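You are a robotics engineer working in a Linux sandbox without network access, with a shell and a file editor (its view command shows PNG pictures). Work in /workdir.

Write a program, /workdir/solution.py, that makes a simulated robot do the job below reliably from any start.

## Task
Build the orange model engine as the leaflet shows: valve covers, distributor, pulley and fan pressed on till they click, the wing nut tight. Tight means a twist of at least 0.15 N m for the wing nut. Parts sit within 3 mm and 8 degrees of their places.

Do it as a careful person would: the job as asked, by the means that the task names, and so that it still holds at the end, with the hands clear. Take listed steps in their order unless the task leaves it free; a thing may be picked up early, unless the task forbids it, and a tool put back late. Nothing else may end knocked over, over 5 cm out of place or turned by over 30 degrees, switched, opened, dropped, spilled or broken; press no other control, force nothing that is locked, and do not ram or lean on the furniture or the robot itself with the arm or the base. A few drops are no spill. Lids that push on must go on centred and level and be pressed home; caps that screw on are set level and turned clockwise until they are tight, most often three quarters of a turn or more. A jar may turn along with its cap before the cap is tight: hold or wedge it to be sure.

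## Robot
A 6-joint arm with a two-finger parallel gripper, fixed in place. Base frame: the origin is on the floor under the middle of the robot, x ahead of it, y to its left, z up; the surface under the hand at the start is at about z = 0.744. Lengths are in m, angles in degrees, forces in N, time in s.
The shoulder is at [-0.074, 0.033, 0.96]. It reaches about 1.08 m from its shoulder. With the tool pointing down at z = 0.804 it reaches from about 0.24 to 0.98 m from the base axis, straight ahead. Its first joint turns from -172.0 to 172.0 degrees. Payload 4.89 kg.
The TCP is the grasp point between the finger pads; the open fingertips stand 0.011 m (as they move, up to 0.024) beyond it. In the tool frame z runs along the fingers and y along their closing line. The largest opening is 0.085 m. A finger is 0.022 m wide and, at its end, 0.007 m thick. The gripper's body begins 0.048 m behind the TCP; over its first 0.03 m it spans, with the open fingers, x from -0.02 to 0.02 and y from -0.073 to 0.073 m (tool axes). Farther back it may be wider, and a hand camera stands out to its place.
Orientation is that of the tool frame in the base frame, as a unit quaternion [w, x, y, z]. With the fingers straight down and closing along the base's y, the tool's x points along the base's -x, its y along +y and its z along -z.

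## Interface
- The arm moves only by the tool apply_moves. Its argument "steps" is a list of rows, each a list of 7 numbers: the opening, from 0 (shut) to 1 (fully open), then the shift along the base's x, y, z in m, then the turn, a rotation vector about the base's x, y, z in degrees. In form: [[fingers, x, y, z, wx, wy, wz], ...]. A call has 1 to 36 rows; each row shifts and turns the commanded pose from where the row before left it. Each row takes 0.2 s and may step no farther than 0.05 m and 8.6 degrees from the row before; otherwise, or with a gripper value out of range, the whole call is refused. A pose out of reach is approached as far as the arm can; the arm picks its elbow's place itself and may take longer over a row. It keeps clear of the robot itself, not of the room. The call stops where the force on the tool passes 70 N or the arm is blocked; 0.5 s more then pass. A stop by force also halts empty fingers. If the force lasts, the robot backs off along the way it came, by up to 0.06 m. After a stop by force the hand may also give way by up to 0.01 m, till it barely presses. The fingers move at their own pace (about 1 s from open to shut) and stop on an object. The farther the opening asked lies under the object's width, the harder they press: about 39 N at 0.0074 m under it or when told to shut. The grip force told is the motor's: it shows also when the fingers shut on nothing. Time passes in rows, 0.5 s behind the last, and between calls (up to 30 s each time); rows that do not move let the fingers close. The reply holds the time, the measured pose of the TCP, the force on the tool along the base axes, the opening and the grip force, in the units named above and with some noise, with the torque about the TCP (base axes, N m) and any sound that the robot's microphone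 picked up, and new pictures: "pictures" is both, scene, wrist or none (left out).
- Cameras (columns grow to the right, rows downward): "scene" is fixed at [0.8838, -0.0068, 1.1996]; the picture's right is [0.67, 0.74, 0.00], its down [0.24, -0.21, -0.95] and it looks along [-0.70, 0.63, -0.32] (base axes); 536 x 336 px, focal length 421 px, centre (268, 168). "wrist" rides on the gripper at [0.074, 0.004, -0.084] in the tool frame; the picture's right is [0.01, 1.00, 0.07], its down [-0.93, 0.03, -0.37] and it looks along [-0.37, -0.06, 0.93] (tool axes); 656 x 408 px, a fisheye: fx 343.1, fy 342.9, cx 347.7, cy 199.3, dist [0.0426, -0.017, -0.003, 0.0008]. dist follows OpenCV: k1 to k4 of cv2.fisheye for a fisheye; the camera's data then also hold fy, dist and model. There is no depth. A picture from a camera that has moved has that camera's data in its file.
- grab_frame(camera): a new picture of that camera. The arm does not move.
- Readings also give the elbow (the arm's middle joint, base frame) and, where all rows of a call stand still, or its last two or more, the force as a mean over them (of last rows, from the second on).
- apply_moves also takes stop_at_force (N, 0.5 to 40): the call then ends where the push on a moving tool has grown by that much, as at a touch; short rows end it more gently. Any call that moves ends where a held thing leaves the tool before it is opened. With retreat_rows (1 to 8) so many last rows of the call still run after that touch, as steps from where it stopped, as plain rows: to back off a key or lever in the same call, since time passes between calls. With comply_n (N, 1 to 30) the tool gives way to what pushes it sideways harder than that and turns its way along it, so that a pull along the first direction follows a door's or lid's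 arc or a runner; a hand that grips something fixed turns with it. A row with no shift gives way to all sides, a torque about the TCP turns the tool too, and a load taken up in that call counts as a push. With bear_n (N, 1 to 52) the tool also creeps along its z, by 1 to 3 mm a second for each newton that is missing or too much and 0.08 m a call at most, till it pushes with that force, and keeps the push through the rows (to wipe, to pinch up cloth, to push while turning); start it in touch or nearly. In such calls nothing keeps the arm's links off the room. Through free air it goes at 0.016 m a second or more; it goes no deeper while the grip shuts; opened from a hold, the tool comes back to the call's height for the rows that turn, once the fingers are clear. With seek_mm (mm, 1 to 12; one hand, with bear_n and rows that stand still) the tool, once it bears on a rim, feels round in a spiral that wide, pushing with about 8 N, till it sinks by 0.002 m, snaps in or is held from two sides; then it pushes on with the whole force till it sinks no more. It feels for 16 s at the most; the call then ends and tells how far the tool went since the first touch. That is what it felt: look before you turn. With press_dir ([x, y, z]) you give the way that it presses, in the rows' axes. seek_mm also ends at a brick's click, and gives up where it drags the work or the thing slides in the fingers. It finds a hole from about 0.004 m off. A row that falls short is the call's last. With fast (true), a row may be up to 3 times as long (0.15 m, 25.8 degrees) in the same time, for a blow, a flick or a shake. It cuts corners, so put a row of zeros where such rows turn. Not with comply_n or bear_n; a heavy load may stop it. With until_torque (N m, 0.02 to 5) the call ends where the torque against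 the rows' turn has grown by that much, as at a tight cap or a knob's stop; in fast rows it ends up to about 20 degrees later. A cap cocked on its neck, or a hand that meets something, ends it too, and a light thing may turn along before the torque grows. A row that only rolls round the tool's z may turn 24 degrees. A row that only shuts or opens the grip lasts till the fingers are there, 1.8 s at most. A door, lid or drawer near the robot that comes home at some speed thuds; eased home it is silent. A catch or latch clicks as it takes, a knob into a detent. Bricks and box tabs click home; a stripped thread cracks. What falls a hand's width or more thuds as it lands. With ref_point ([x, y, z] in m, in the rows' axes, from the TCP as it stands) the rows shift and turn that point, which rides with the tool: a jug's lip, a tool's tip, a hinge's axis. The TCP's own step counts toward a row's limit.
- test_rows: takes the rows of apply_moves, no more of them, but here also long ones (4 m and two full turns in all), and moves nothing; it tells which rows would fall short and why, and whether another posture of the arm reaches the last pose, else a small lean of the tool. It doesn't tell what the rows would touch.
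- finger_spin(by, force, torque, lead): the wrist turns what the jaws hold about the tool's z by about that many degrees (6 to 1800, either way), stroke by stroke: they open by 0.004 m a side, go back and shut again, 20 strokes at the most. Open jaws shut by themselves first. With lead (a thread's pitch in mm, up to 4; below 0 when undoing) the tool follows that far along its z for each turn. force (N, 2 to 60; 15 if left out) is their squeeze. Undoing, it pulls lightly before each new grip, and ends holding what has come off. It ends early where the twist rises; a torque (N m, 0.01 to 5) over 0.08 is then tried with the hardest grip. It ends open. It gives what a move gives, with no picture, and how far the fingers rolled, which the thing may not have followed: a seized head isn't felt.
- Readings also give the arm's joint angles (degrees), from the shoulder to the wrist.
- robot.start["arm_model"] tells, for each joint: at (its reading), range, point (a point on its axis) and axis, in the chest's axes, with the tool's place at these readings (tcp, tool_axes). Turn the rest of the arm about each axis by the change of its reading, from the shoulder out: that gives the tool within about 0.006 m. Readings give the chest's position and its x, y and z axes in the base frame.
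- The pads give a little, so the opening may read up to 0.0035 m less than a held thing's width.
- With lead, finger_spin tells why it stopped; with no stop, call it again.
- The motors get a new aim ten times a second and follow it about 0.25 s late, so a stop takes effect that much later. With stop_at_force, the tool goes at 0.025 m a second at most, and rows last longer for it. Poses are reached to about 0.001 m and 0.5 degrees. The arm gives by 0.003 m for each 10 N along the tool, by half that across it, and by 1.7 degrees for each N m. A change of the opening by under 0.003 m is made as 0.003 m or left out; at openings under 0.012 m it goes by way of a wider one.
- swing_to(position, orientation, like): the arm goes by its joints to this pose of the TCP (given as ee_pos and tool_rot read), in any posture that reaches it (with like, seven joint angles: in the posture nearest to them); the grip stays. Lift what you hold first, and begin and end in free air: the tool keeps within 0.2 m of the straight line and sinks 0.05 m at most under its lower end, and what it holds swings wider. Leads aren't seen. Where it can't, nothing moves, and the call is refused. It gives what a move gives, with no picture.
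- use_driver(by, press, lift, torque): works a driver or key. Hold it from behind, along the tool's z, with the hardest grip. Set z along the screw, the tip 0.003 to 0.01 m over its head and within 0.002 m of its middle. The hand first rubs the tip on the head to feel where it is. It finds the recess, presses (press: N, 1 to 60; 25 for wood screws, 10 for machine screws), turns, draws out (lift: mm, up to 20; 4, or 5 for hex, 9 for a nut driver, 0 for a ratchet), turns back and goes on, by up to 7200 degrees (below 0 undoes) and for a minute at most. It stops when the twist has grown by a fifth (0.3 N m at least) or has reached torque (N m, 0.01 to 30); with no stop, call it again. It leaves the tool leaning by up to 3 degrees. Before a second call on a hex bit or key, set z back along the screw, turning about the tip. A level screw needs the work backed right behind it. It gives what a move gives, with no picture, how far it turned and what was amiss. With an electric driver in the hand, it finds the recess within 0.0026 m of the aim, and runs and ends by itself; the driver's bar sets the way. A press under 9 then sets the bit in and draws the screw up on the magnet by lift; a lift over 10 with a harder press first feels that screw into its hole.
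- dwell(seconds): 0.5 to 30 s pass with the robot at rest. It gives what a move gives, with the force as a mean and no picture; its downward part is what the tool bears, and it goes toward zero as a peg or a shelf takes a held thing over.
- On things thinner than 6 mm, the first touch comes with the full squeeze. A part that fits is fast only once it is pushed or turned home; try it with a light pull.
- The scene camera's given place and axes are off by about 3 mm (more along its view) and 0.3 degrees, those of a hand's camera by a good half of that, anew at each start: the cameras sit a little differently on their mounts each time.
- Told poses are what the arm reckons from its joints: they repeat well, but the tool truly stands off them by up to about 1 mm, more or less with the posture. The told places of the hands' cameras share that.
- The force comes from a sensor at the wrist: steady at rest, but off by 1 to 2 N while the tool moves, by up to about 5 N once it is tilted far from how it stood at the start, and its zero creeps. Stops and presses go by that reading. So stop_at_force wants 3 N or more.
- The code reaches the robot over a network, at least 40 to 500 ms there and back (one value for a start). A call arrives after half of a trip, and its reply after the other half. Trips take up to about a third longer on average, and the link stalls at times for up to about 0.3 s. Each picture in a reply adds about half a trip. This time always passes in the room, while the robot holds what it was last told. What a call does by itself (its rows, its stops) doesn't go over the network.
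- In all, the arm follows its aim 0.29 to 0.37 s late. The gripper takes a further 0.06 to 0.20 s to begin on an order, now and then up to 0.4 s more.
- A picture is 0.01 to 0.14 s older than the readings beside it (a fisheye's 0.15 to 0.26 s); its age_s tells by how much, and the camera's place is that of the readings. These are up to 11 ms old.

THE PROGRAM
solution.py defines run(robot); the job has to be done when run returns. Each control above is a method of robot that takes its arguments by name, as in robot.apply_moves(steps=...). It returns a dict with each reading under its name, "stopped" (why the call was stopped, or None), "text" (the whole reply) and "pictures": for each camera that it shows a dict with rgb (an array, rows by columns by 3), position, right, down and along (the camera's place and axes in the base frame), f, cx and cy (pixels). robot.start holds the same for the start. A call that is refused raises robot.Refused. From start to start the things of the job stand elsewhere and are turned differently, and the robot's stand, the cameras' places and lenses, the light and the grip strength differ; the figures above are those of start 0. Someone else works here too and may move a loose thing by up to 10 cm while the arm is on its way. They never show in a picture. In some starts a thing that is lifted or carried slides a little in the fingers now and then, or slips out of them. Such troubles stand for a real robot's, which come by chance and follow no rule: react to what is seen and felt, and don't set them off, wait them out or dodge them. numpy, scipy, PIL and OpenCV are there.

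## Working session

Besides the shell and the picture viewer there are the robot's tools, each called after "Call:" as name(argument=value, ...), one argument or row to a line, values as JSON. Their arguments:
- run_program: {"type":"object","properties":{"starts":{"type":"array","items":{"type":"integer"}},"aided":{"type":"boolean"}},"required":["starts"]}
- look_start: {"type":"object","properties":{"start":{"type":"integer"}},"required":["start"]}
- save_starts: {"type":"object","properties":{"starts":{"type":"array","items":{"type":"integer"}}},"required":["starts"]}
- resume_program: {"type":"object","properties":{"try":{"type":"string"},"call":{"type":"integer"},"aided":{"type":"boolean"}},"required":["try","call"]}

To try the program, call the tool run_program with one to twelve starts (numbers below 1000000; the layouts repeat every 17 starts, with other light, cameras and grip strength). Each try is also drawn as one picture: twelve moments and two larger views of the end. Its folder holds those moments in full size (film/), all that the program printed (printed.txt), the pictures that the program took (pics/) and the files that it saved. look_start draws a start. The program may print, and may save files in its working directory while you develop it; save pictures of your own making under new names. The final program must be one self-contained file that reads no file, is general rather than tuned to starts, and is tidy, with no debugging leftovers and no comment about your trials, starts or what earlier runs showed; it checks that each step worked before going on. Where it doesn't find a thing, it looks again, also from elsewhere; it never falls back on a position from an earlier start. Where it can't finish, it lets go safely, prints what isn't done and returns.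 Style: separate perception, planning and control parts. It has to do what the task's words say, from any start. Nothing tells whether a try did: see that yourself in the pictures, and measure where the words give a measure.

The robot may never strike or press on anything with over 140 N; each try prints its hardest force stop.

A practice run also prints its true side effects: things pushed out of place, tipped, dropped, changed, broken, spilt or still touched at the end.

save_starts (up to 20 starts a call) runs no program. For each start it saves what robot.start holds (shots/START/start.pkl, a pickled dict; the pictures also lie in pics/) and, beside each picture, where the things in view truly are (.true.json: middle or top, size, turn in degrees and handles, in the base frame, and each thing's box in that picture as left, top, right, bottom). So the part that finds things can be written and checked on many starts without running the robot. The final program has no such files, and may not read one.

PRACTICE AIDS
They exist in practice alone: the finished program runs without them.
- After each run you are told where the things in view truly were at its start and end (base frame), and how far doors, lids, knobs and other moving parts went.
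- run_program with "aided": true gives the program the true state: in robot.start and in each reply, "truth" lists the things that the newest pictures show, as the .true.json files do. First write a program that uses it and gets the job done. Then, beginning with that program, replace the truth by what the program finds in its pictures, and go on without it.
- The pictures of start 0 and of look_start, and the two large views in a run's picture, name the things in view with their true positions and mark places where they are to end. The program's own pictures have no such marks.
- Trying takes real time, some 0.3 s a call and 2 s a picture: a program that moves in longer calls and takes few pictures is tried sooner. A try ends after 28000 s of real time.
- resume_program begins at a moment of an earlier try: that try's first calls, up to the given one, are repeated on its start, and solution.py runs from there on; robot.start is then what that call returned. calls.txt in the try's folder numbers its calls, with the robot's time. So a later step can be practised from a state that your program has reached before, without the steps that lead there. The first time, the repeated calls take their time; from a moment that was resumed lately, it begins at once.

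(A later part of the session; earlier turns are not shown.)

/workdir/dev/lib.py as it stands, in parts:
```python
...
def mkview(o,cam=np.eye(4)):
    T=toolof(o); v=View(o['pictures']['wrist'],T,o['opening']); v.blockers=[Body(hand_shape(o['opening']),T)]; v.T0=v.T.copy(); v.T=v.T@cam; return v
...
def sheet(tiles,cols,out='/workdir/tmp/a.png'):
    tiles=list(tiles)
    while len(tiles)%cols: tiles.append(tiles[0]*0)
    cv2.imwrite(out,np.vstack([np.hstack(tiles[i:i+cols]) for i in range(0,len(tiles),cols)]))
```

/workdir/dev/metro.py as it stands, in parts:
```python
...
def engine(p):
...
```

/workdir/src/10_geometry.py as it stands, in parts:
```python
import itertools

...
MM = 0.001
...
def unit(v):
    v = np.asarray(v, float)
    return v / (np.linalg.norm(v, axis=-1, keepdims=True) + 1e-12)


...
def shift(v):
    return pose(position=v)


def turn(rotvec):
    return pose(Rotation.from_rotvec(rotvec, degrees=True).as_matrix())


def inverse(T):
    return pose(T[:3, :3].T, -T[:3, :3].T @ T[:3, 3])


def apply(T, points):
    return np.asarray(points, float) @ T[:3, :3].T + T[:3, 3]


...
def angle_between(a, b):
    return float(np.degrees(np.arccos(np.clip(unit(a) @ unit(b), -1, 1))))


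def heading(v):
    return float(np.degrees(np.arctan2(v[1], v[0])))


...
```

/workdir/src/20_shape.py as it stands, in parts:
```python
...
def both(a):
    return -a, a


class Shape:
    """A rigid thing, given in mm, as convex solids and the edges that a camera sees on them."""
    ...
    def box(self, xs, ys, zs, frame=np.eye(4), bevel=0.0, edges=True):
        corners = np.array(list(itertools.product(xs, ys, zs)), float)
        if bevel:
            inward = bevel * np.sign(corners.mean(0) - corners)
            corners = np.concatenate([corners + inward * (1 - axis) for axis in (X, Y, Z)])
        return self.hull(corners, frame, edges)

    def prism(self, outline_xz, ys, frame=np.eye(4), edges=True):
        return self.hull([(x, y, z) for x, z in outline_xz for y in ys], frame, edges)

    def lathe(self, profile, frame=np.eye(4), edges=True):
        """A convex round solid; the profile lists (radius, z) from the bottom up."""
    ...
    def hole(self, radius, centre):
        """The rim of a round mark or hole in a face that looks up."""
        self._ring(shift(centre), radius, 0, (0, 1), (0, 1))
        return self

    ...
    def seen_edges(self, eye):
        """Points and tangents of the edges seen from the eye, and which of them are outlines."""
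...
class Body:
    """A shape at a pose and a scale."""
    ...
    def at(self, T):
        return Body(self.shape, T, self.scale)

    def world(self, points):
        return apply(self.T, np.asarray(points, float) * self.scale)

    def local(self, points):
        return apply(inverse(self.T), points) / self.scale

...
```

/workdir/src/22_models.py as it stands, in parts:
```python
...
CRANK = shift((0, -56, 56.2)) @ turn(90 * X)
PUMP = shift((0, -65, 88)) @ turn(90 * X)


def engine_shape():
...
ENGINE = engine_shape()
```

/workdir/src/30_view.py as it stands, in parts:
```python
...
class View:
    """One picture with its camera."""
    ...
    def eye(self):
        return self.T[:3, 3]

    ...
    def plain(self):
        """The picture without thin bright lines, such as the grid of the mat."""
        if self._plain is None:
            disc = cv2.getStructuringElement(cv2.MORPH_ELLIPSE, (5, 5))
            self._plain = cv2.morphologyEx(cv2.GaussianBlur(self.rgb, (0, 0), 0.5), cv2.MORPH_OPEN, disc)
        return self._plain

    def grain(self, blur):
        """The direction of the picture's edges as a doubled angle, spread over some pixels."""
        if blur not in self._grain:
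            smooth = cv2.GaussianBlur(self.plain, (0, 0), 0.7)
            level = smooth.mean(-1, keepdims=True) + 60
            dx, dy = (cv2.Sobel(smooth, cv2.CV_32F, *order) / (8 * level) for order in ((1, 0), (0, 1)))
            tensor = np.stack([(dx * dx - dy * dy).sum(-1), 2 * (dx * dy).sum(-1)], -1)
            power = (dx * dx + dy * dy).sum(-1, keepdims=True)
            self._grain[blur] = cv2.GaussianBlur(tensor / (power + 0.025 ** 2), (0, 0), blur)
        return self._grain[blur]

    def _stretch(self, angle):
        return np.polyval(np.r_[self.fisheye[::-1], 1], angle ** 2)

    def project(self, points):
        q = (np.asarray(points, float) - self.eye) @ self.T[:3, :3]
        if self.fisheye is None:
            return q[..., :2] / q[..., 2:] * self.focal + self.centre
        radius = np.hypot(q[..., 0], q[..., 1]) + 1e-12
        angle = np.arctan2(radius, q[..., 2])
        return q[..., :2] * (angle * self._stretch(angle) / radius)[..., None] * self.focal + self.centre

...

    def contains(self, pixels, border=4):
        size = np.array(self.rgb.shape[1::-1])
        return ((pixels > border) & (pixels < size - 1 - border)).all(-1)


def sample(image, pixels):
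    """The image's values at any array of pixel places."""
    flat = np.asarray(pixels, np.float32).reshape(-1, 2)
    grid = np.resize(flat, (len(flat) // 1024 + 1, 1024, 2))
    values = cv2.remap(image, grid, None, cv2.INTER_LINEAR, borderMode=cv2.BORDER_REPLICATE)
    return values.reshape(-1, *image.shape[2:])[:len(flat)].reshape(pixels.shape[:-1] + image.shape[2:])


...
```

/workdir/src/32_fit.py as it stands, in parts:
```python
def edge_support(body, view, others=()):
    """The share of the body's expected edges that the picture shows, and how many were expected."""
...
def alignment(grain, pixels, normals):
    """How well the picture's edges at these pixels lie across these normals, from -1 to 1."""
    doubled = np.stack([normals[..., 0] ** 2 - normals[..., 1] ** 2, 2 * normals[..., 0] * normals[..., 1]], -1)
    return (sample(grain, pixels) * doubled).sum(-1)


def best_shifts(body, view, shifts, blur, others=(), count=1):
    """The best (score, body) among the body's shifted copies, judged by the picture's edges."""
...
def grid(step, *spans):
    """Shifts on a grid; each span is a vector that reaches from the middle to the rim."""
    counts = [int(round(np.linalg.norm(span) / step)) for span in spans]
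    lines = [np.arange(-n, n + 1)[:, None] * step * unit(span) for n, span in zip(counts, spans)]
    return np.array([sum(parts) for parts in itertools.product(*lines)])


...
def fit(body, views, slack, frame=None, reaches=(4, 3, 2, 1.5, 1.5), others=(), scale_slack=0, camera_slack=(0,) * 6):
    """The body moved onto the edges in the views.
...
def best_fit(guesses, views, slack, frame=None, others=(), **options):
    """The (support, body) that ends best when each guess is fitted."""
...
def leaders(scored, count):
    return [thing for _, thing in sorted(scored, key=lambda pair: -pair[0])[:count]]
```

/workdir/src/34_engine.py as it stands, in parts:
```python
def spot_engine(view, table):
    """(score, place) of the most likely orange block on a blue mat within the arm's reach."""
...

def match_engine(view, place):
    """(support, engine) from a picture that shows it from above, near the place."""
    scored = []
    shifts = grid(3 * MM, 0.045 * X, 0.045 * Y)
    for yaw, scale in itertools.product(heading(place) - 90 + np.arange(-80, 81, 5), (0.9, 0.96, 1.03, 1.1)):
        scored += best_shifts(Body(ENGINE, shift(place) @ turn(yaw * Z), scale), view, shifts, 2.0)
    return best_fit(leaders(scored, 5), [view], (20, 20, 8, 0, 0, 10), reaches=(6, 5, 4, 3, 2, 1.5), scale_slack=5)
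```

```bash
cd /workdir; cat > tmp/t9.py <<'EOF'
exec(open('dev/lib.py').read())
for i in [0,17,34,4,21,38,10,27,44]:
    d=pickle.load(open(f'shots/{i}/start.pkl','rb'))
    T=json.load(open(f'shots/{i}/pics/000_scene.true.json'))['things']
    print(i,d['ee_pos'],d['pictures']['scene']['position'],spot_engine(View(d['pictures']['scene']),.744)[1],[(t['name'].split()[-1][:4],*t['centre'][:2],t.get('yaw'),t.get('tilt')) for t in T if t['name'] in('intake manifold','distributor','crank pulley','wing nut')])
import collections
c=collections.Counter()
for f in glob.glob('shots/*/pics/000_scene.true.json'):
    for t in json.load(open(f))['things']:
        if 'tilt' in t: c[(t['name'],t['tilt'])]+=1
print(sorted(c.items()))
# leaflet rectified
C=pickle.load(open('tmp/calib.pkl','rb')); tiles=[]
for d,c in list(C.items())[:16]:
    L=pickle.load(open(d+'/log.pkl','rb')); lf=[t for t in c['truth'] if 'leaflet' in t['name']][0]
    F=shift((*lf['centre'][:2],lf['foot_top_z'][0]))@turn(lf['yaw']*Z)@shift((0,-.0965,0))@turn(62*X)
    u,v=np.meshgrid(np.arange(-.22,.22,.001),np.arange(.31,-.01,-.001)); P=apply(F,np.stack([u,v,0*u],-1))
    w=View(L[0]['pictures']['scene'])
    tiles.append(sample(w.rgb,w.project(P))[...,::-1].astype(np.uint8))
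sheet(tiles,4)
EOF
python3 tmp/t9.py
```

```text
0 [0.051, 0.5223, 1.139] [ 0.884 -0.007  1.2  ] [0.3   0.612 0.744] [('mani', 0.119, 0.578, -53.0, 0), ('dist', 0.411, 0.679, -38.0, 86), ('pull', 0.449, 0.624, 51.0, 0), ('nut', 0.485, 0.473, -148.0, 0)]
17 [0.0199, 0.4739, 1.1638] [ 0.881 -0.037  1.126] [0.288 0.624 0.744] [('mani', 0.119, 0.578, -53.0, 0), ('dist', 0.411, 0.679, -38.0, 86), ('pull', 0.449, 0.624, 51.0, 0), ('nut', 0.485, 0.473, -148.0, 0)]
34 [-0.0556, 0.5709, 1.0965] [ 0.892 -0.019  1.119] [0.312 0.6   0.744] [('mani', 0.119, 0.578, -53.0, 0), ('dist', 0.41, 0.679, -38.0, 86), ('pull', 0.449, 0.624, 51.0, 0), ('nut', 0.485, 0.474, -148.0, 0)]
4 [0.5126, -0.3317, 1.1531] [ 0.386 -0.898  1.184] [ 0.78  -0.12   0.744] [('mani', 0.908, -0.196, -48.0, 0), ('dist', 0.685, -0.155, -97.0, 86), ('pull', 0.898, -0.077, 23.0, 0), ('nut', 0.63, -0.069, -139.0, 0)]
21 [0.5636, 0.1495, 1.154] [ 0.692 -0.906  1.322] [ 0.792 -0.108  0.744] [('mani', 0.908, -0.196, -48.0, 0), ('dist', 0.685, -0.155, -97.0, 86), ('pull', 0.898, -0.077, 23.0, 0), ('nut', 0.63, -0.069, -139.0, 0)]
38 [0.4578, 0.3439, 1.1027] [ 0.274 -0.795  1.114] [ 0.792 -0.06   0.744] [('mani', 0.908, -0.197, -48.0, 0), ('dist', 0.685, -0.155, -97.0, 86), ('pull', 0.898, -0.077, 22.0, 0), ('nut', 0.63, -0.069, -139.0, 0)]
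10 [0.3989, 0.1988, 1.1409] [-0.324  0.106  1.24 ] [0.408 0.636 0.744] [('mani', 0.482, 0.572, -56.0, 0), ('dist', 0.406, 0.788, 11.0, 86), ('pull', 0.581, 0.704, 43.0, 0), ('nut', 0.126, 0.623, 140.0, 0)]
27 [0.4578, 0.3236, 1.1413] [-0.306  0.248  1.245] [0.408 0.648 0.744] [('mani', 0.482, 0.572, -56.0, 0), ('dist', 0.406, 0.788, 11.0, 86), ('pull', 0.581, 0.704, 43.0, 0), ('nut', 0.126, 0.623, 140.0, 0)]
44 [0.5172, 0.354, 1.0633] [-0.319  0.2    1.13 ] [0.384 0.648 0.744] [('mani', 0.483, 0.572, -56.0, 0), ('dist', 0.406, 0.788, 11.0, 86), ('pull', 0.581, 0.704, 43.0, 0), ('nut', 0.127, 0.623, 140.0, 0)]
[(('boxed car', 0), 7), (('boxed car', 90), 3), (('carburetor', 0), 37), (('cooling fan', 0), 37), (('crank pulley', 0), 37), (('distributor', 86), 37), (('finned valve cover', 0), 74), (('flat teal box', 0), 1), (('intake manifold', 0), 35), (('intake manifold', 2), 2), (('model engine leaflet', 0), 3), (('round air cleaner', 0), 35), (('round air cleaner', 2), 2), (('wing nut', 0), 37)]
```

View /workdir/tmp/a.png

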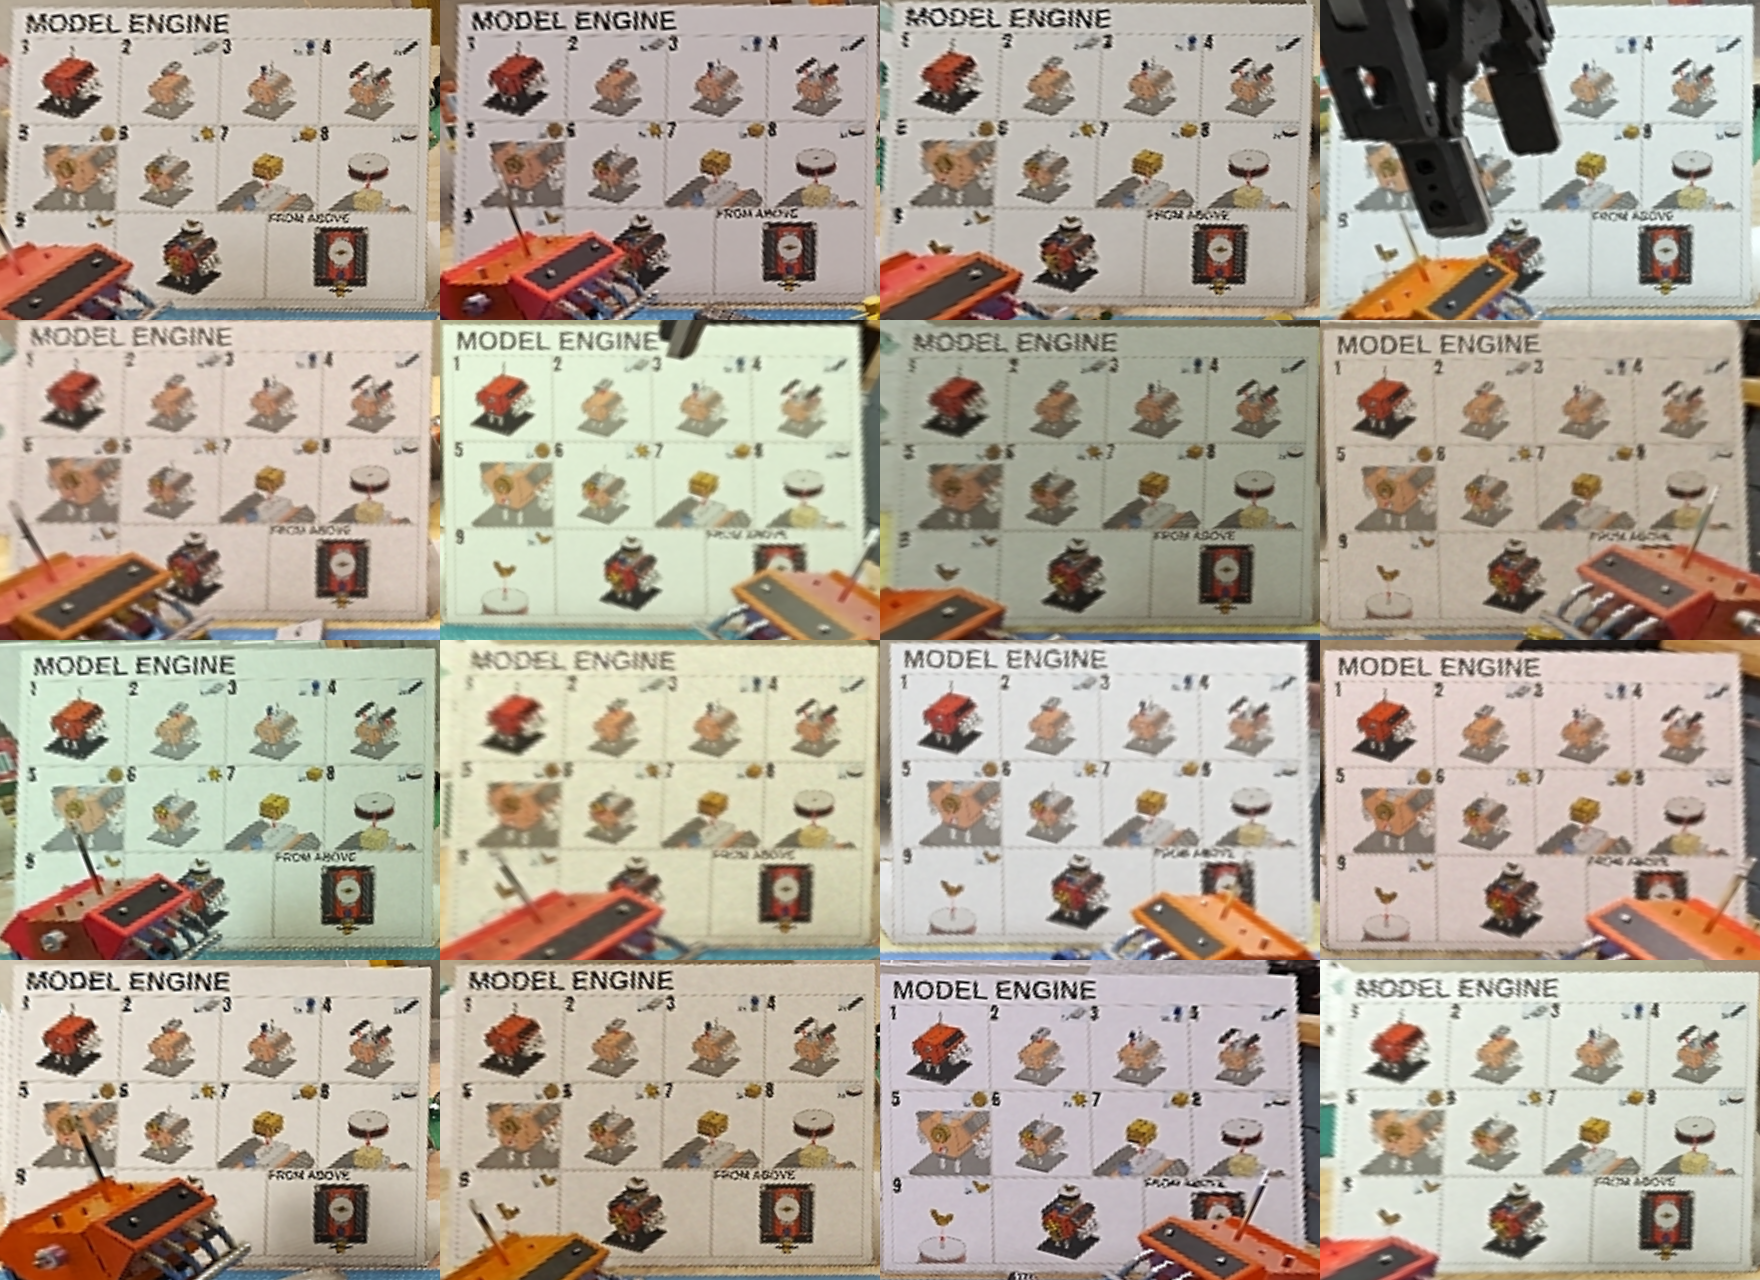

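```bash
cd /workdir; cat > src/24_kinds.py <<'EOF'


def manifold_shape():
    shape = Shape().box(both(17), both(36), (0, 16)).hole(2.8, (0, 0, 16))
    for side in (-1, 1):
        shape.hole(2.4, (0, 26 * side, 16)).lathe([(2, 15), (2, 20.5)], shift((0, 11 * side, 0)), edges=False)
    return shape


def distributor_shape():
    shape = Shape(0.9).lathe([(7.7, 0), (8.5, 0.8), (8.5, 11.2), (7.7, 12)]).lathe([(6, 11), (6, 21)])
    shape.lathe([(8.3, 20), (9.5, 21.2), (9.5, 32.8), (8.3, 34)])
    return shape.lathe([(8, 33.5), (8, 37.5)], edges=False)


def cover_shape():
    shape = Shape(1.5).box(both(13), both(48), (0, 7)).box(both(12.5), both(47.4), (7, 16), bevel=3.1)
    return shape.box(both(8.5), both(41), (15.5, 17), edges=False)


def pulley_shape():
    return Shape(0.9).lathe([(14, 0), (15, 1), (15, 13), (14, 14)]).hole(3.9, (0, 0, 14.7))


def fan_shape():
    shape = Shape().lathe([(9, 0), (9, 25), (8, 26)])
    for k in range(6):
        shape.box((6, 25.4), both(5.5), both(0.5), shift(13 * Z) @ turn(60 * k * Z) @ turn(20 * X))
    return shape


def carburetor_shape():
    shape = Shape(1.0).box(both(15), both(16), (0, 22)).hole(2.8, (0, 0, 22))
    for side in (-1, 1):
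        shape.hole(2.4, (0, 11 * side, 22)).box(both(12), (16 * side, 23 * side), (5, 19), bevel=2)
    return shape


def cleaner_shape():
    shape = Shape().lathe([(29, 15), (29, 17)]).lathe([(28, 0), (28, 1.5)]).hole(2.8, (0, 0, 17))
    return shape.lathe([(27, 1), (27, 16)], edges=False)


def nut_shape():
    shape = Shape(0.7).lathe([(6.9, 0), (6.9, 6.9)]).hole(2.6, (0, 0, 6.9))
    for side in (np.eye(4), turn(180 * Z)):
        shape.prism([(4, 1), (14.3, 7.8), (15.1, 14.8), (9, 14.7), (4, 6)], both(1.6), side)
    return shape


class Pinch(NamedTuple):
    """A way to hold a part: the closing line (None for any across its z), the width and the middle."""
    line: object
    width: float
    middle: tuple


class Kind(NamedTuple):
    """A kind of part. Its frame lies in the middle of the face that goes on first."""
    name: str
    shape: Shape
    tint: str
    period: int          # the turn about z that leaves it the same; 0 if it is round
    rests: list          # the turns in which it can lie, the usual one first
    pinches: list        # the first is the one to mount it by
    bare: float          # the fingers keep this far from its bottom while they mount it
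    lean: float          # the best angle between the fingers and its axis


UPRIGHT, UPSIDE_DOWN, ON_SIDE, ON_END = np.eye(4), turn(180 * Y), turn(90 * Y), turn(90 * X)
MANIFOLD = Kind('intake manifold', manifold_shape(), 'steel', 180, [UPRIGHT], [Pinch(X, 34, (0, 0, 12))], 7.5, 0)
DISTRIBUTOR = Kind('distributor', distributor_shape(), 'blue', 0, [turn(87 * Y)], [Pinch(None, 19, (0, 0, 27))], 10, 45)
COVER = Kind('valve cover', cover_shape(), 'black', 180, [UPRIGHT], [Pinch(X, 26, (0, 0, 9))], 2.2, 0)
PULLEY = Kind('pulley', pulley_shape(), 'yellow', 0, [UPRIGHT], [Pinch(None, 30, (0, 0, 8))], 1.8, 45)
FAN = Kind('fan', fan_shape(), 'yellow', 60, [UPRIGHT], [Pinch(None, 18, (0, 0, 21.5))], 16.5, 45)
CARBURETOR = Kind('carburetor', carburetor_shape(), 'yellow', 180, [UPRIGHT], [Pinch(X, 30, (0, 0, 14))], 6, 0)
CLEANER = Kind('air cleaner', cleaner_shape(), 'steel', 0, [UPRIGHT], [Pinch(None, 58, (0, 0, 10))], 2.5, 0)
NUT = Kind('wing nut', nut_shape(), 'yellow', 180, [UPRIGHT], [Pinch(Y, 13.8, (0, 0, 4.5))], 1.5, 0)
EOF
sed -i 's/^import itertools$/import itertools\nfrom typing import NamedTuple/' src/10_geometry.py
python3 - <<'EOF'
s=open('/workdir/src/30_view.py').read()
a=s.index('    def grain(self'); b=s.index('    def _stretch')
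s=s[:a]+'''    def grain(self, blur):
        """The directions of the picture's edges, spread over some pixels."""
        if blur not in self._grain:
            self._grain[blur] = cv2.GaussianBlur(edge_directions(self.plain), (0, 0), blur)
        return self._grain[blur]

'''+s[b:]
s=s.replace('''def sample(image''','''def edge_directions(image):
    """For each pixel, the direction across its edge as a doubled angle; zero where there is none."""
    smooth = cv2.GaussianBlur(image, (0, 0), 0.7)
    level = smooth.mean(-1, keepdims=True) + 60
    dx, dy = (cv2.Sobel(smooth, cv2.CV_32F, *order) / (8 * level) for order in ((1, 0), (0, 1)))
    tensor = np.stack([(dx * dx - dy * dy).sum(-1), 2 * (dx * dy).sum(-1)], -1)
    return tensor / ((dx * dx + dy * dy).sum(-1, keepdims=True) + 0.025 ** 2)


def doubled(normals):
    return np.stack([normals[..., 0] ** 2 - normals[..., 1] ** 2, 2 * normals[..., 0] * normals[..., 1]], -1)


def sample(image''')
s=s.replace('''    def contains(self''','''    def silhouette(self, bodies):
        """The picture's pixels that the bodies cover, as ones."""
        mask = np.zeros(self.rgb.shape[:2], np.float32)
        for body in bodies:
            for _, corners in body.shape.solids:
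                pixels = np.clip(self.project(body.world(corners)), -3000, 3000)
                cv2.fillConvexPoly(mask, cv2.convexHull(np.round(pixels).astype(np.int32)), 1)
        return mask

    def contains(self''')
open('/workdir/src/30_view.py','w').write(s)
s=open('/workdir/src/32_fit.py').read()
s=s.replace('''    doubled = np.stack([normals[..., 0] ** 2 - normals[..., 1] ** 2, 2 * normals[..., 0] * normals[..., 1]], -1)
    return (sample(grain, pixels) * doubled).sum(-1)''','''    return (sample(grain, pixels) * doubled(normals)).sum(-1)''')
open('/workdir/src/32_fit.py','w').write(s)
s=open('/workdir/src/34_engine.py').read()
s=s[:s.index('def match_engine')]+'''def match_engine(view, place):
    """(support, engine) from a picture that shows it from above, near the place."""
    yaws = heading(place) - 90 + np.arange(-78, 79, 6)
    plan = Plan([view], shift(place), both(0.22), both(0.22), [])
    rough = [found for yaw, scale in itertools.product(yaws, (0.9, 0.97, 1.04, 1.11))
             for found in plan.matches(Body(ENGINE, turn(yaw * Z), scale), None, above=0.08, count=1)]
    shifts = grid(2 * MM, 0.008 * X, 0.008 * Y)
    scored = [found for body in leaders(rough, 20) for found in best_shifts(body, view, shifts, 1.5)]
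    return best_fit(leaders(scored, 5), [view], (20, 20, 8, 0, 0, 10), reaches=(6, 5, 4, 3, 2, 1.5), scale_slack=5)


def find_leaflet(views, engine):
    """How far behind the engine the leaflet's foot stands: where its print agrees between the views."""
    across, up = np.meshgrid(np.arange(-0.2, 0.2, 2 * MM), np.arange(0.02, 0.26, 2 * MM))
    sheet = apply(turn(LEAFLET_SLOPE * X), np.stack([across, up, 0 * up], -1))
    covered = [cv2.dilate(view.silhouette([engine] + view.blockers), np.ones((15, 15))) for view in views]
    scored = []
    for distance in np.arange(0.08, 0.22, 2 * MM):
        points = apply(engine.T, sheet + distance * Y)
        prints, shown = [], []
        for view, mask in zip(views, covered):
            pixels = view.project(points)
            grey = np.log(sample(view.rgb, pixels).mean(-1) + 40)
            shown.append(ndimage.minimum_filter(view.contains(pixels) & (sample(mask, pixels) == 0), 7).ravel())
            prints.append((cv2.GaussianBlur(grey, (0, 0), 1) - cv2.GaussianBlur(grey, (0, 0), 3)).ravel())
        prints, shown = np.array(prints) * shown, np.array(shown, float)
        others = 1 - np.eye(len(views))
        scored.append(((prints @ prints.T * others).sum() / ((prints ** 2 @ shown.T * others).sum() + 1e-9), distance))
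    return max(scored)
'''
open('/workdir/src/34_engine.py','w').write(s)
s=open('/workdir/src/22_models.py').read()
s=s.replace("PUMP = shift((0, -65, 88)) @ turn(90 * X)\n","PUMP = shift((0, -65, 88)) @ turn(90 * X)\nLEAFLET_SLOPE = 62.0\n")
open('/workdir/src/22_models.py','w').write(s)
EOF
cat > src/33_plan.py <<'EOF'


def tinted(rgb, tint):
    """How well each colour suits a part of this tint, from 0 to 1."""
    red, green, blue = np.moveaxis(rgb + 10, -1, 0)
    brightest = np.maximum(np.maximum(red, green), blue)
    if tint == 'yellow':
        value = np.maximum(((red + green) / 2 - blue) / brightest / 0.25 - 0.8, np.clip((green - 235) / 30, 0, 0.6))
    elif tint == 'black':
        value = np.minimum((190 - brightest) / 70, 1.6 - np.abs(blue - red) / brightest / 0.3)
    elif tint == 'blue':
        value = np.maximum((blue - green) / brightest / 0.15 - 0.9, 1.2 - np.abs(blue - red) / brightest / 0.2)
    else:
        value = 1.7 - np.abs((red - blue) / brightest - 0.08) / 0.15
    return np.clip(value, 0, 1)


class Plan:
    """A stretch of the table as seen from straight above, merged from several views."""

    CELL = 1.25 * MM

    def __init__(self, views, frame, xs, ys, known):
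        self.views, self.frame = views, frame
        x, y = np.meshgrid(np.arange(*xs, self.CELL), np.arange(*ys, self.CELL))
        self.places = np.stack([x, y, 0 * x], -1)
        self.covered = [cv2.dilate(view.silhouette(known + view.blockers), np.ones((7, 7))) for view in views]
        self._levels = {}

    def level(self, height):
        """Edge directions, colours and how much is seen, on a level above the table."""
        key = round(height / (2 * MM))
        if key not in self._levels:
            points = apply(self.frame, self.places + 2 * MM * key * Z)
            total, weights = 0, 1e-9
            for view, covered in zip(self.views, self.covered):
                pixels = view.project(points)
                colours = sample(view.plain, pixels)
                weight = view.contains(pixels) * (sample(covered, pixels) == 0) * unit(view.eye - points)[..., 2] ** 8
                total = total + weight[..., None] * np.dstack([edge_directions(colours), colours, np.ones_like(weight)])
                weights = weights + weight[..., None]
            merged = cv2.GaussianBlur((total / weights).astype(np.float32), (0, 0), 0.9)
            self._levels[key] = merged[..., :2], merged[..., 2:5], merged[..., 5]
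        return self._levels[key]

    def matches(self, body, tint, above=0.0, count=3):
        """The best (score, body) over all shifts of a body that is posed at the frame's origin."""
        points, tangents, _ = body.shape.seen_edges(body.local(0.5 * Z))
        points, normals = body.world(points), np.cross(tangents @ body.T[:3, :3].T, Z)[:, :2]
        use = (points[:, 2] > above) & (np.linalg.norm(normals, axis=1) > 0.5)
        points, normals = points[use], unit(normals[use])
        directions, colours, seen = self.level(np.median(points[:, 2]))
        half = int(np.abs(points[:, :2]).max() / self.CELL) + 2
        cells = np.round(points[:, :2] / self.CELL).astype(np.int32) + half
        stamp = np.zeros((4, 2 * half + 1, 2 * half + 1), np.float32)
        stamp[:3, cells[:, 1], cells[:, 0]] = np.column_stack([doubled(normals), np.ones(len(cells))]).T
        for _, corners in body.shape.solids:
            outline = np.round(body.world(corners)[:, :2] / self.CELL).astype(np.int32) + half
            cv2.fillConvexPoly(stamp[3], cv2.convexHull(outline), 1)

        def swept(image, kernel):
            return cv2.filter2D(np.ascontiguousarray(image), -1, kernel, borderType=cv2.BORDER_CONSTANT)

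        shown = np.maximum(swept(seen, stamp[2]) / stamp[2].sum(), 0.7)
        scores = (swept(directions[..., 0], stamp[0]) + swept(directions[..., 1], stamp[1])) / stamp[2].sum() / shown
        if tint:
            scores *= 0.4 + 0.6 * swept(tinted(colours, tint) * seen, stamp[3]) / stamp[3].sum() / shown
        found = []
        for _ in range(count):
            row, column = np.unravel_index(scores.argmax(), scores.shape)
            found.append((float(scores[row, column]), body.at(self.frame @ shift(self.places[row, column]) @ body.T)))
            cv2.circle(scores, (int(column), int(row)), 12, 0, -1)
        return found
EOF
cat > src/36_parts.py <<'EOF'


def middle(body):
    corners = body.shape.corners()
    return body.world((corners.min(0) + corners.max(0)) / 2)


def resting(kind, rest, scale):
    """The part lying in this turn on the level z = 0, with its middle over the origin."""
    body = Body(kind.shape, rest, scale)
    return body.at(shift(-np.r_[middle(body)[:2], body.world(kind.shape.corners())[:, 2].min()]) @ rest)


def likeness(kind, body, views, others):
    """How much the pictures look like this part in this pose, from 0 to 1."""
    total, weights = 0.0, 1e-9
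    for view in views:
        support, count = edge_support(body, view, others)
        inside = (cv2.erode(view.silhouette([body]), np.ones((2, 2))) > 0) & (view.silhouette(view.blockers) == 0)
        if count >= 8 and inside.any():
            weight = count / np.linalg.norm(view.eye - middle(body)) ** 2
            total += weight * support * (0.5 + 0.5 * min(1, 1.5 * tinted(view.plain[inside], kind.tint).mean()))
            weights += weight
    return total / weights


def settle_on_table(body, views, others, reaches=(3, 2, 1.5)):
    """The lying part fitted to the views."""
    return fit(body, views, (5, 5, 1, 1, 1, 8), shift(middle(body)), reaches, others)


def distinct(scored, count, gap):
    """The best bodies, without those that repeat a better one."""
    chosen = []
    for body in leaders(scored, len(scored)):
        if len(chosen) < count and all(np.linalg.norm(middle(body) - middle(other)) > gap
                                       or angle_between(body.T[:3, 2], other.T[:3, 2]) > 60 for other in chosen):
            chosen.append(body)
    return chosen


def find_parts(kind, rests, plan, scale, others):
    """The (likeness, body) of the places in the plan where a part of this kind may lie, the best first."""
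    scored = []
    for rest in rests:
        body = resting(kind, rest, scale)
        radius = np.linalg.norm(body.world(kind.shape.corners())[:, :2], axis=1).max()
        period = kind.period if abs(rest[2, 2]) > 0.99 else 360
        for yaw in np.arange(0, max(period, 1), np.degrees(3 * MM / radius)):
            scored += plan.matches(body.at(turn(yaw * Z) @ body.T), kind.tint)
    found = []
    for guess in distinct(scored, 5 + len(rests), 0.012):
        views = sorted(plan.views, key=lambda view: angle_between(view.eye - middle(guess), Z))[:3]
        body = settle_on_table(guess, views, others)
        if all(other.distance(middle(body)[None])[0] > 3 * MM for other in others):
            found.append((likeness(kind, body, views, others), body))
    return sorted(found, key=lambda pair: -pair[0])
EOF
cat > tmp/t10.py <<'EOF'
exec(open('dev/lib.py').read())
from multiprocessing import Pool
cv2.setNumThreads(1)
NAMES={'intake manifold':MANIFOLD,'distributor':DISTRIBUTOR,'finned valve cover':COVER,'crank pulley':PULLEY,'cooling fan':FAN,'carburetor':CARBURETOR,'round air cleaner':CLEANER,'wing nut':NUT}
C=pickle.load(open('tmp/calib.pkl','rb'))
def one(d):
    c=C[d]; L=pickle.load(open(d+'/log.pkl','rb')); t0=time.time()
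    pl=leaders([spot_engine(View(L[0]['pictures'][k]),.744) for k in ('scene','wrist')],1)[0]
    sup,E=match_engine(mkview(L[1]),pl); t1=time.time()
    vs=[mkview(o) for o in L if o['tag'] in('engine','top','survey')]
    E=fit(E,vs,(20,20,20,0,0,5),reaches=(8,6,4,3),scale_slack=5)
    E=fit(E,vs,(20,20,20,0,0,5),reaches=(4,3,2,1.5,1.5),scale_slack=5,camera_slack=(2,2,3,.4,.4,.4))
    c.update(T=E.T,s=E.scale,cam=inverse(vs[0].T0)@vs[0].T); t2=time.time()
    lf=[t for t in c['truth'] if 'leaflet' in t['name']][0]
    sc,dist=find_leaflet(vs[:4],E); t3=time.time()
    out='%s sup %.2f leaflet %.2f %.3f/%.3f |'%(d[9:],sup,sc,dist,apply(inverse(E.T),lf['centre'])[1]-.0965)
    plan=Plan(vs[:4],E.T,(-.42,.36),(-.24,dist),[E])
    for n,k in NAMES.items():
        f=find_parts(k,k.rests[:1],plan,E.scale,[E]); tr=[t['centre'] for t in c['truth'] if t['name']==n]
        good=[max([s for s,b in f if np.linalg.norm(middle(b)-t)<.004]+[0]) for t in tr]
        bad=max([s for s,b in f if min(np.linalg.norm(middle(b)-t) for t in tr)>.004]+[0])
        out+=' %s %s/%.0f'%(k.name.split()[-1][:4],','.join('%.0f'%(g*100) for g in good),bad*100)+('!!' if min(good)<bad else '')
    return d,c,out+' t %.0f %.0f %.0f %.0f'%(t1-t0,t2-t1,t3-t2,time.time()-t3)
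with Pool(2) as p:
    for d,c,o in p.imap(one,list(C)): print(o); C[d]=c
pickle.dump(C,open('tmp/calib.pkl','wb'))
EOF
time OMP_NUM_THREADS=1 OPENBLAS_NUM_THREADS=1 python3 tmp/t10.py
```

```text
start0 sup 0.73 leaflet 0.98 0.124/0.124 | mani 82/47 dist 0/40!! cove 81,76/53 pull 79/22 fan 77/18 carb 42/23 clea 79/15 nut 66/21 t 3 1 1 9
start1 sup 0.72 leaflet 0.95 0.132/0.133 | mani 73/36 dist 0/30!! cove 59,59/44 pull 52/30 fan 63/15 carb 56/15 clea 93/23 nut 0/29!! t 3 1 1 9
start2 sup 0.72 leaflet 0.99 0.136/0.137 | mani 78/40 dist 59/40 cove 70,59/49 pull 71/27 fan 80/9 carb 56/16 clea 79/19 nut 0/25!! t 3 1 1 9
start3 sup 0.76 leaflet 0.99 0.138/0.138 | mani 60/31 dist 0/38!! cove 84,62/63!! pull 78/34 fan 79/18 carb 67/21 clea 91/22 nut 0/25!! t 3 1 1 9
start4 sup 0.77 leaflet 0.99 0.138/0.136 | mani 86/53 dist 55/37 cove 84,76/59 pull 0/42!! fan 65/24 carb 70/17 clea 94/12 nut 0/29!! t 3 1 1 9
start5 sup 0.77 leaflet 0.95 0.132/0.129 | mani 57/42 dist 0/38!! cove 51,84/64!! pull 78/25 fan 79/18 carb 59/26 clea 92/20 nut 0/28!! t 3 1 1 9
start6 sup 0.74 leaflet 0.96 0.130/0.131 | mani 79/45 dist 58/38 cove 61,87/57 pull 89/35 fan 77/20 carb 69/17 clea 90/24 nut 0/29!! t 3 1 1 9
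start7 sup 0.66 leaflet 0.97 0.134/0.136 | mani 84/51 dist 0/38!! cove 61,77/56 pull 65/33 fan 76/22 carb 61/21 clea 94/19 nut 68/22 t 3 1 1 9
start8 sup 0.70 leaflet 0.97 0.126/0.129 | mani 86/51 dist 0/46!! cove 49,69/54!! pull 80/26 fan 71/16 carb 61/17 clea 94/22 nut 50/21 t 3 1 1 8
start9 sup 0.64 leaflet 0.95 0.126/0.129 | mani 75/46 dist 0/34!! cove 71,69/52 pull 67/27 fan 73/22 carb 47/25 clea 77/19 nut 52/28 t 3 1 1 8
start10 sup 0.64 leaflet 0.95 0.138/0.137 | mani 81/48 dist 0/39!! cove 69,31/43!! pull 64/39 fan 67/15 carb 58/21 clea 98/22 nut 48/25 t 3 1 1 9
start11 sup 0.68 leaflet 0.99 0.138/0.138 | mani 77/42 dist 0/40!! cove 0,66/54!! pull 83/24 fan 76/16 carb 33/18 clea 94/22 nut 0/26!! t 3 1 1 9
start12 sup 0.72 leaflet 0.97 0.130/0.132 | mani 88/49 dist 57/42 cove 76,89/69 pull 81/30 fan 80/17 carb 80/25 clea 75/26 nut 0/25!! t 3 1 1 9
start13 sup 0.72 leaflet 0.99 0.136/0.138 | mani 84/50 dist 0/41!! cove 85,63/47 pull 0/33!! fan 79/16 carb 69/17 clea 92/25 nut 0/34!! t 3 1 1 8
start14 sup 0.71 leaflet 0.99 0.138/0.137 | mani 70/41 dist 47/43 cove 0,71/54!! pull 46/34 fan 75/20 carb 47/13 clea 96/23 nut 47/32 t 3 1 1 9
start15 sup 0.79 leaflet 0.98 0.136/0.137 | mani 82/41 dist 45/38 cove 88,85/67 pull 59/28 fan 82/21 carb 54/15 clea 96/30 nut 40/23 t 3 1 1 9
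start16 sup 0.61 leaflet 0.96 0.138/0.137 | mani 90/58 dist 0/49!! cove 50,50/36 pull 46/16 fan 49/14 carb 31/15 clea 91/28 nut 0/20!! t 3 1 1 8
real	2m1.283s
user	3m46.318s
sys	0m1.088s
```

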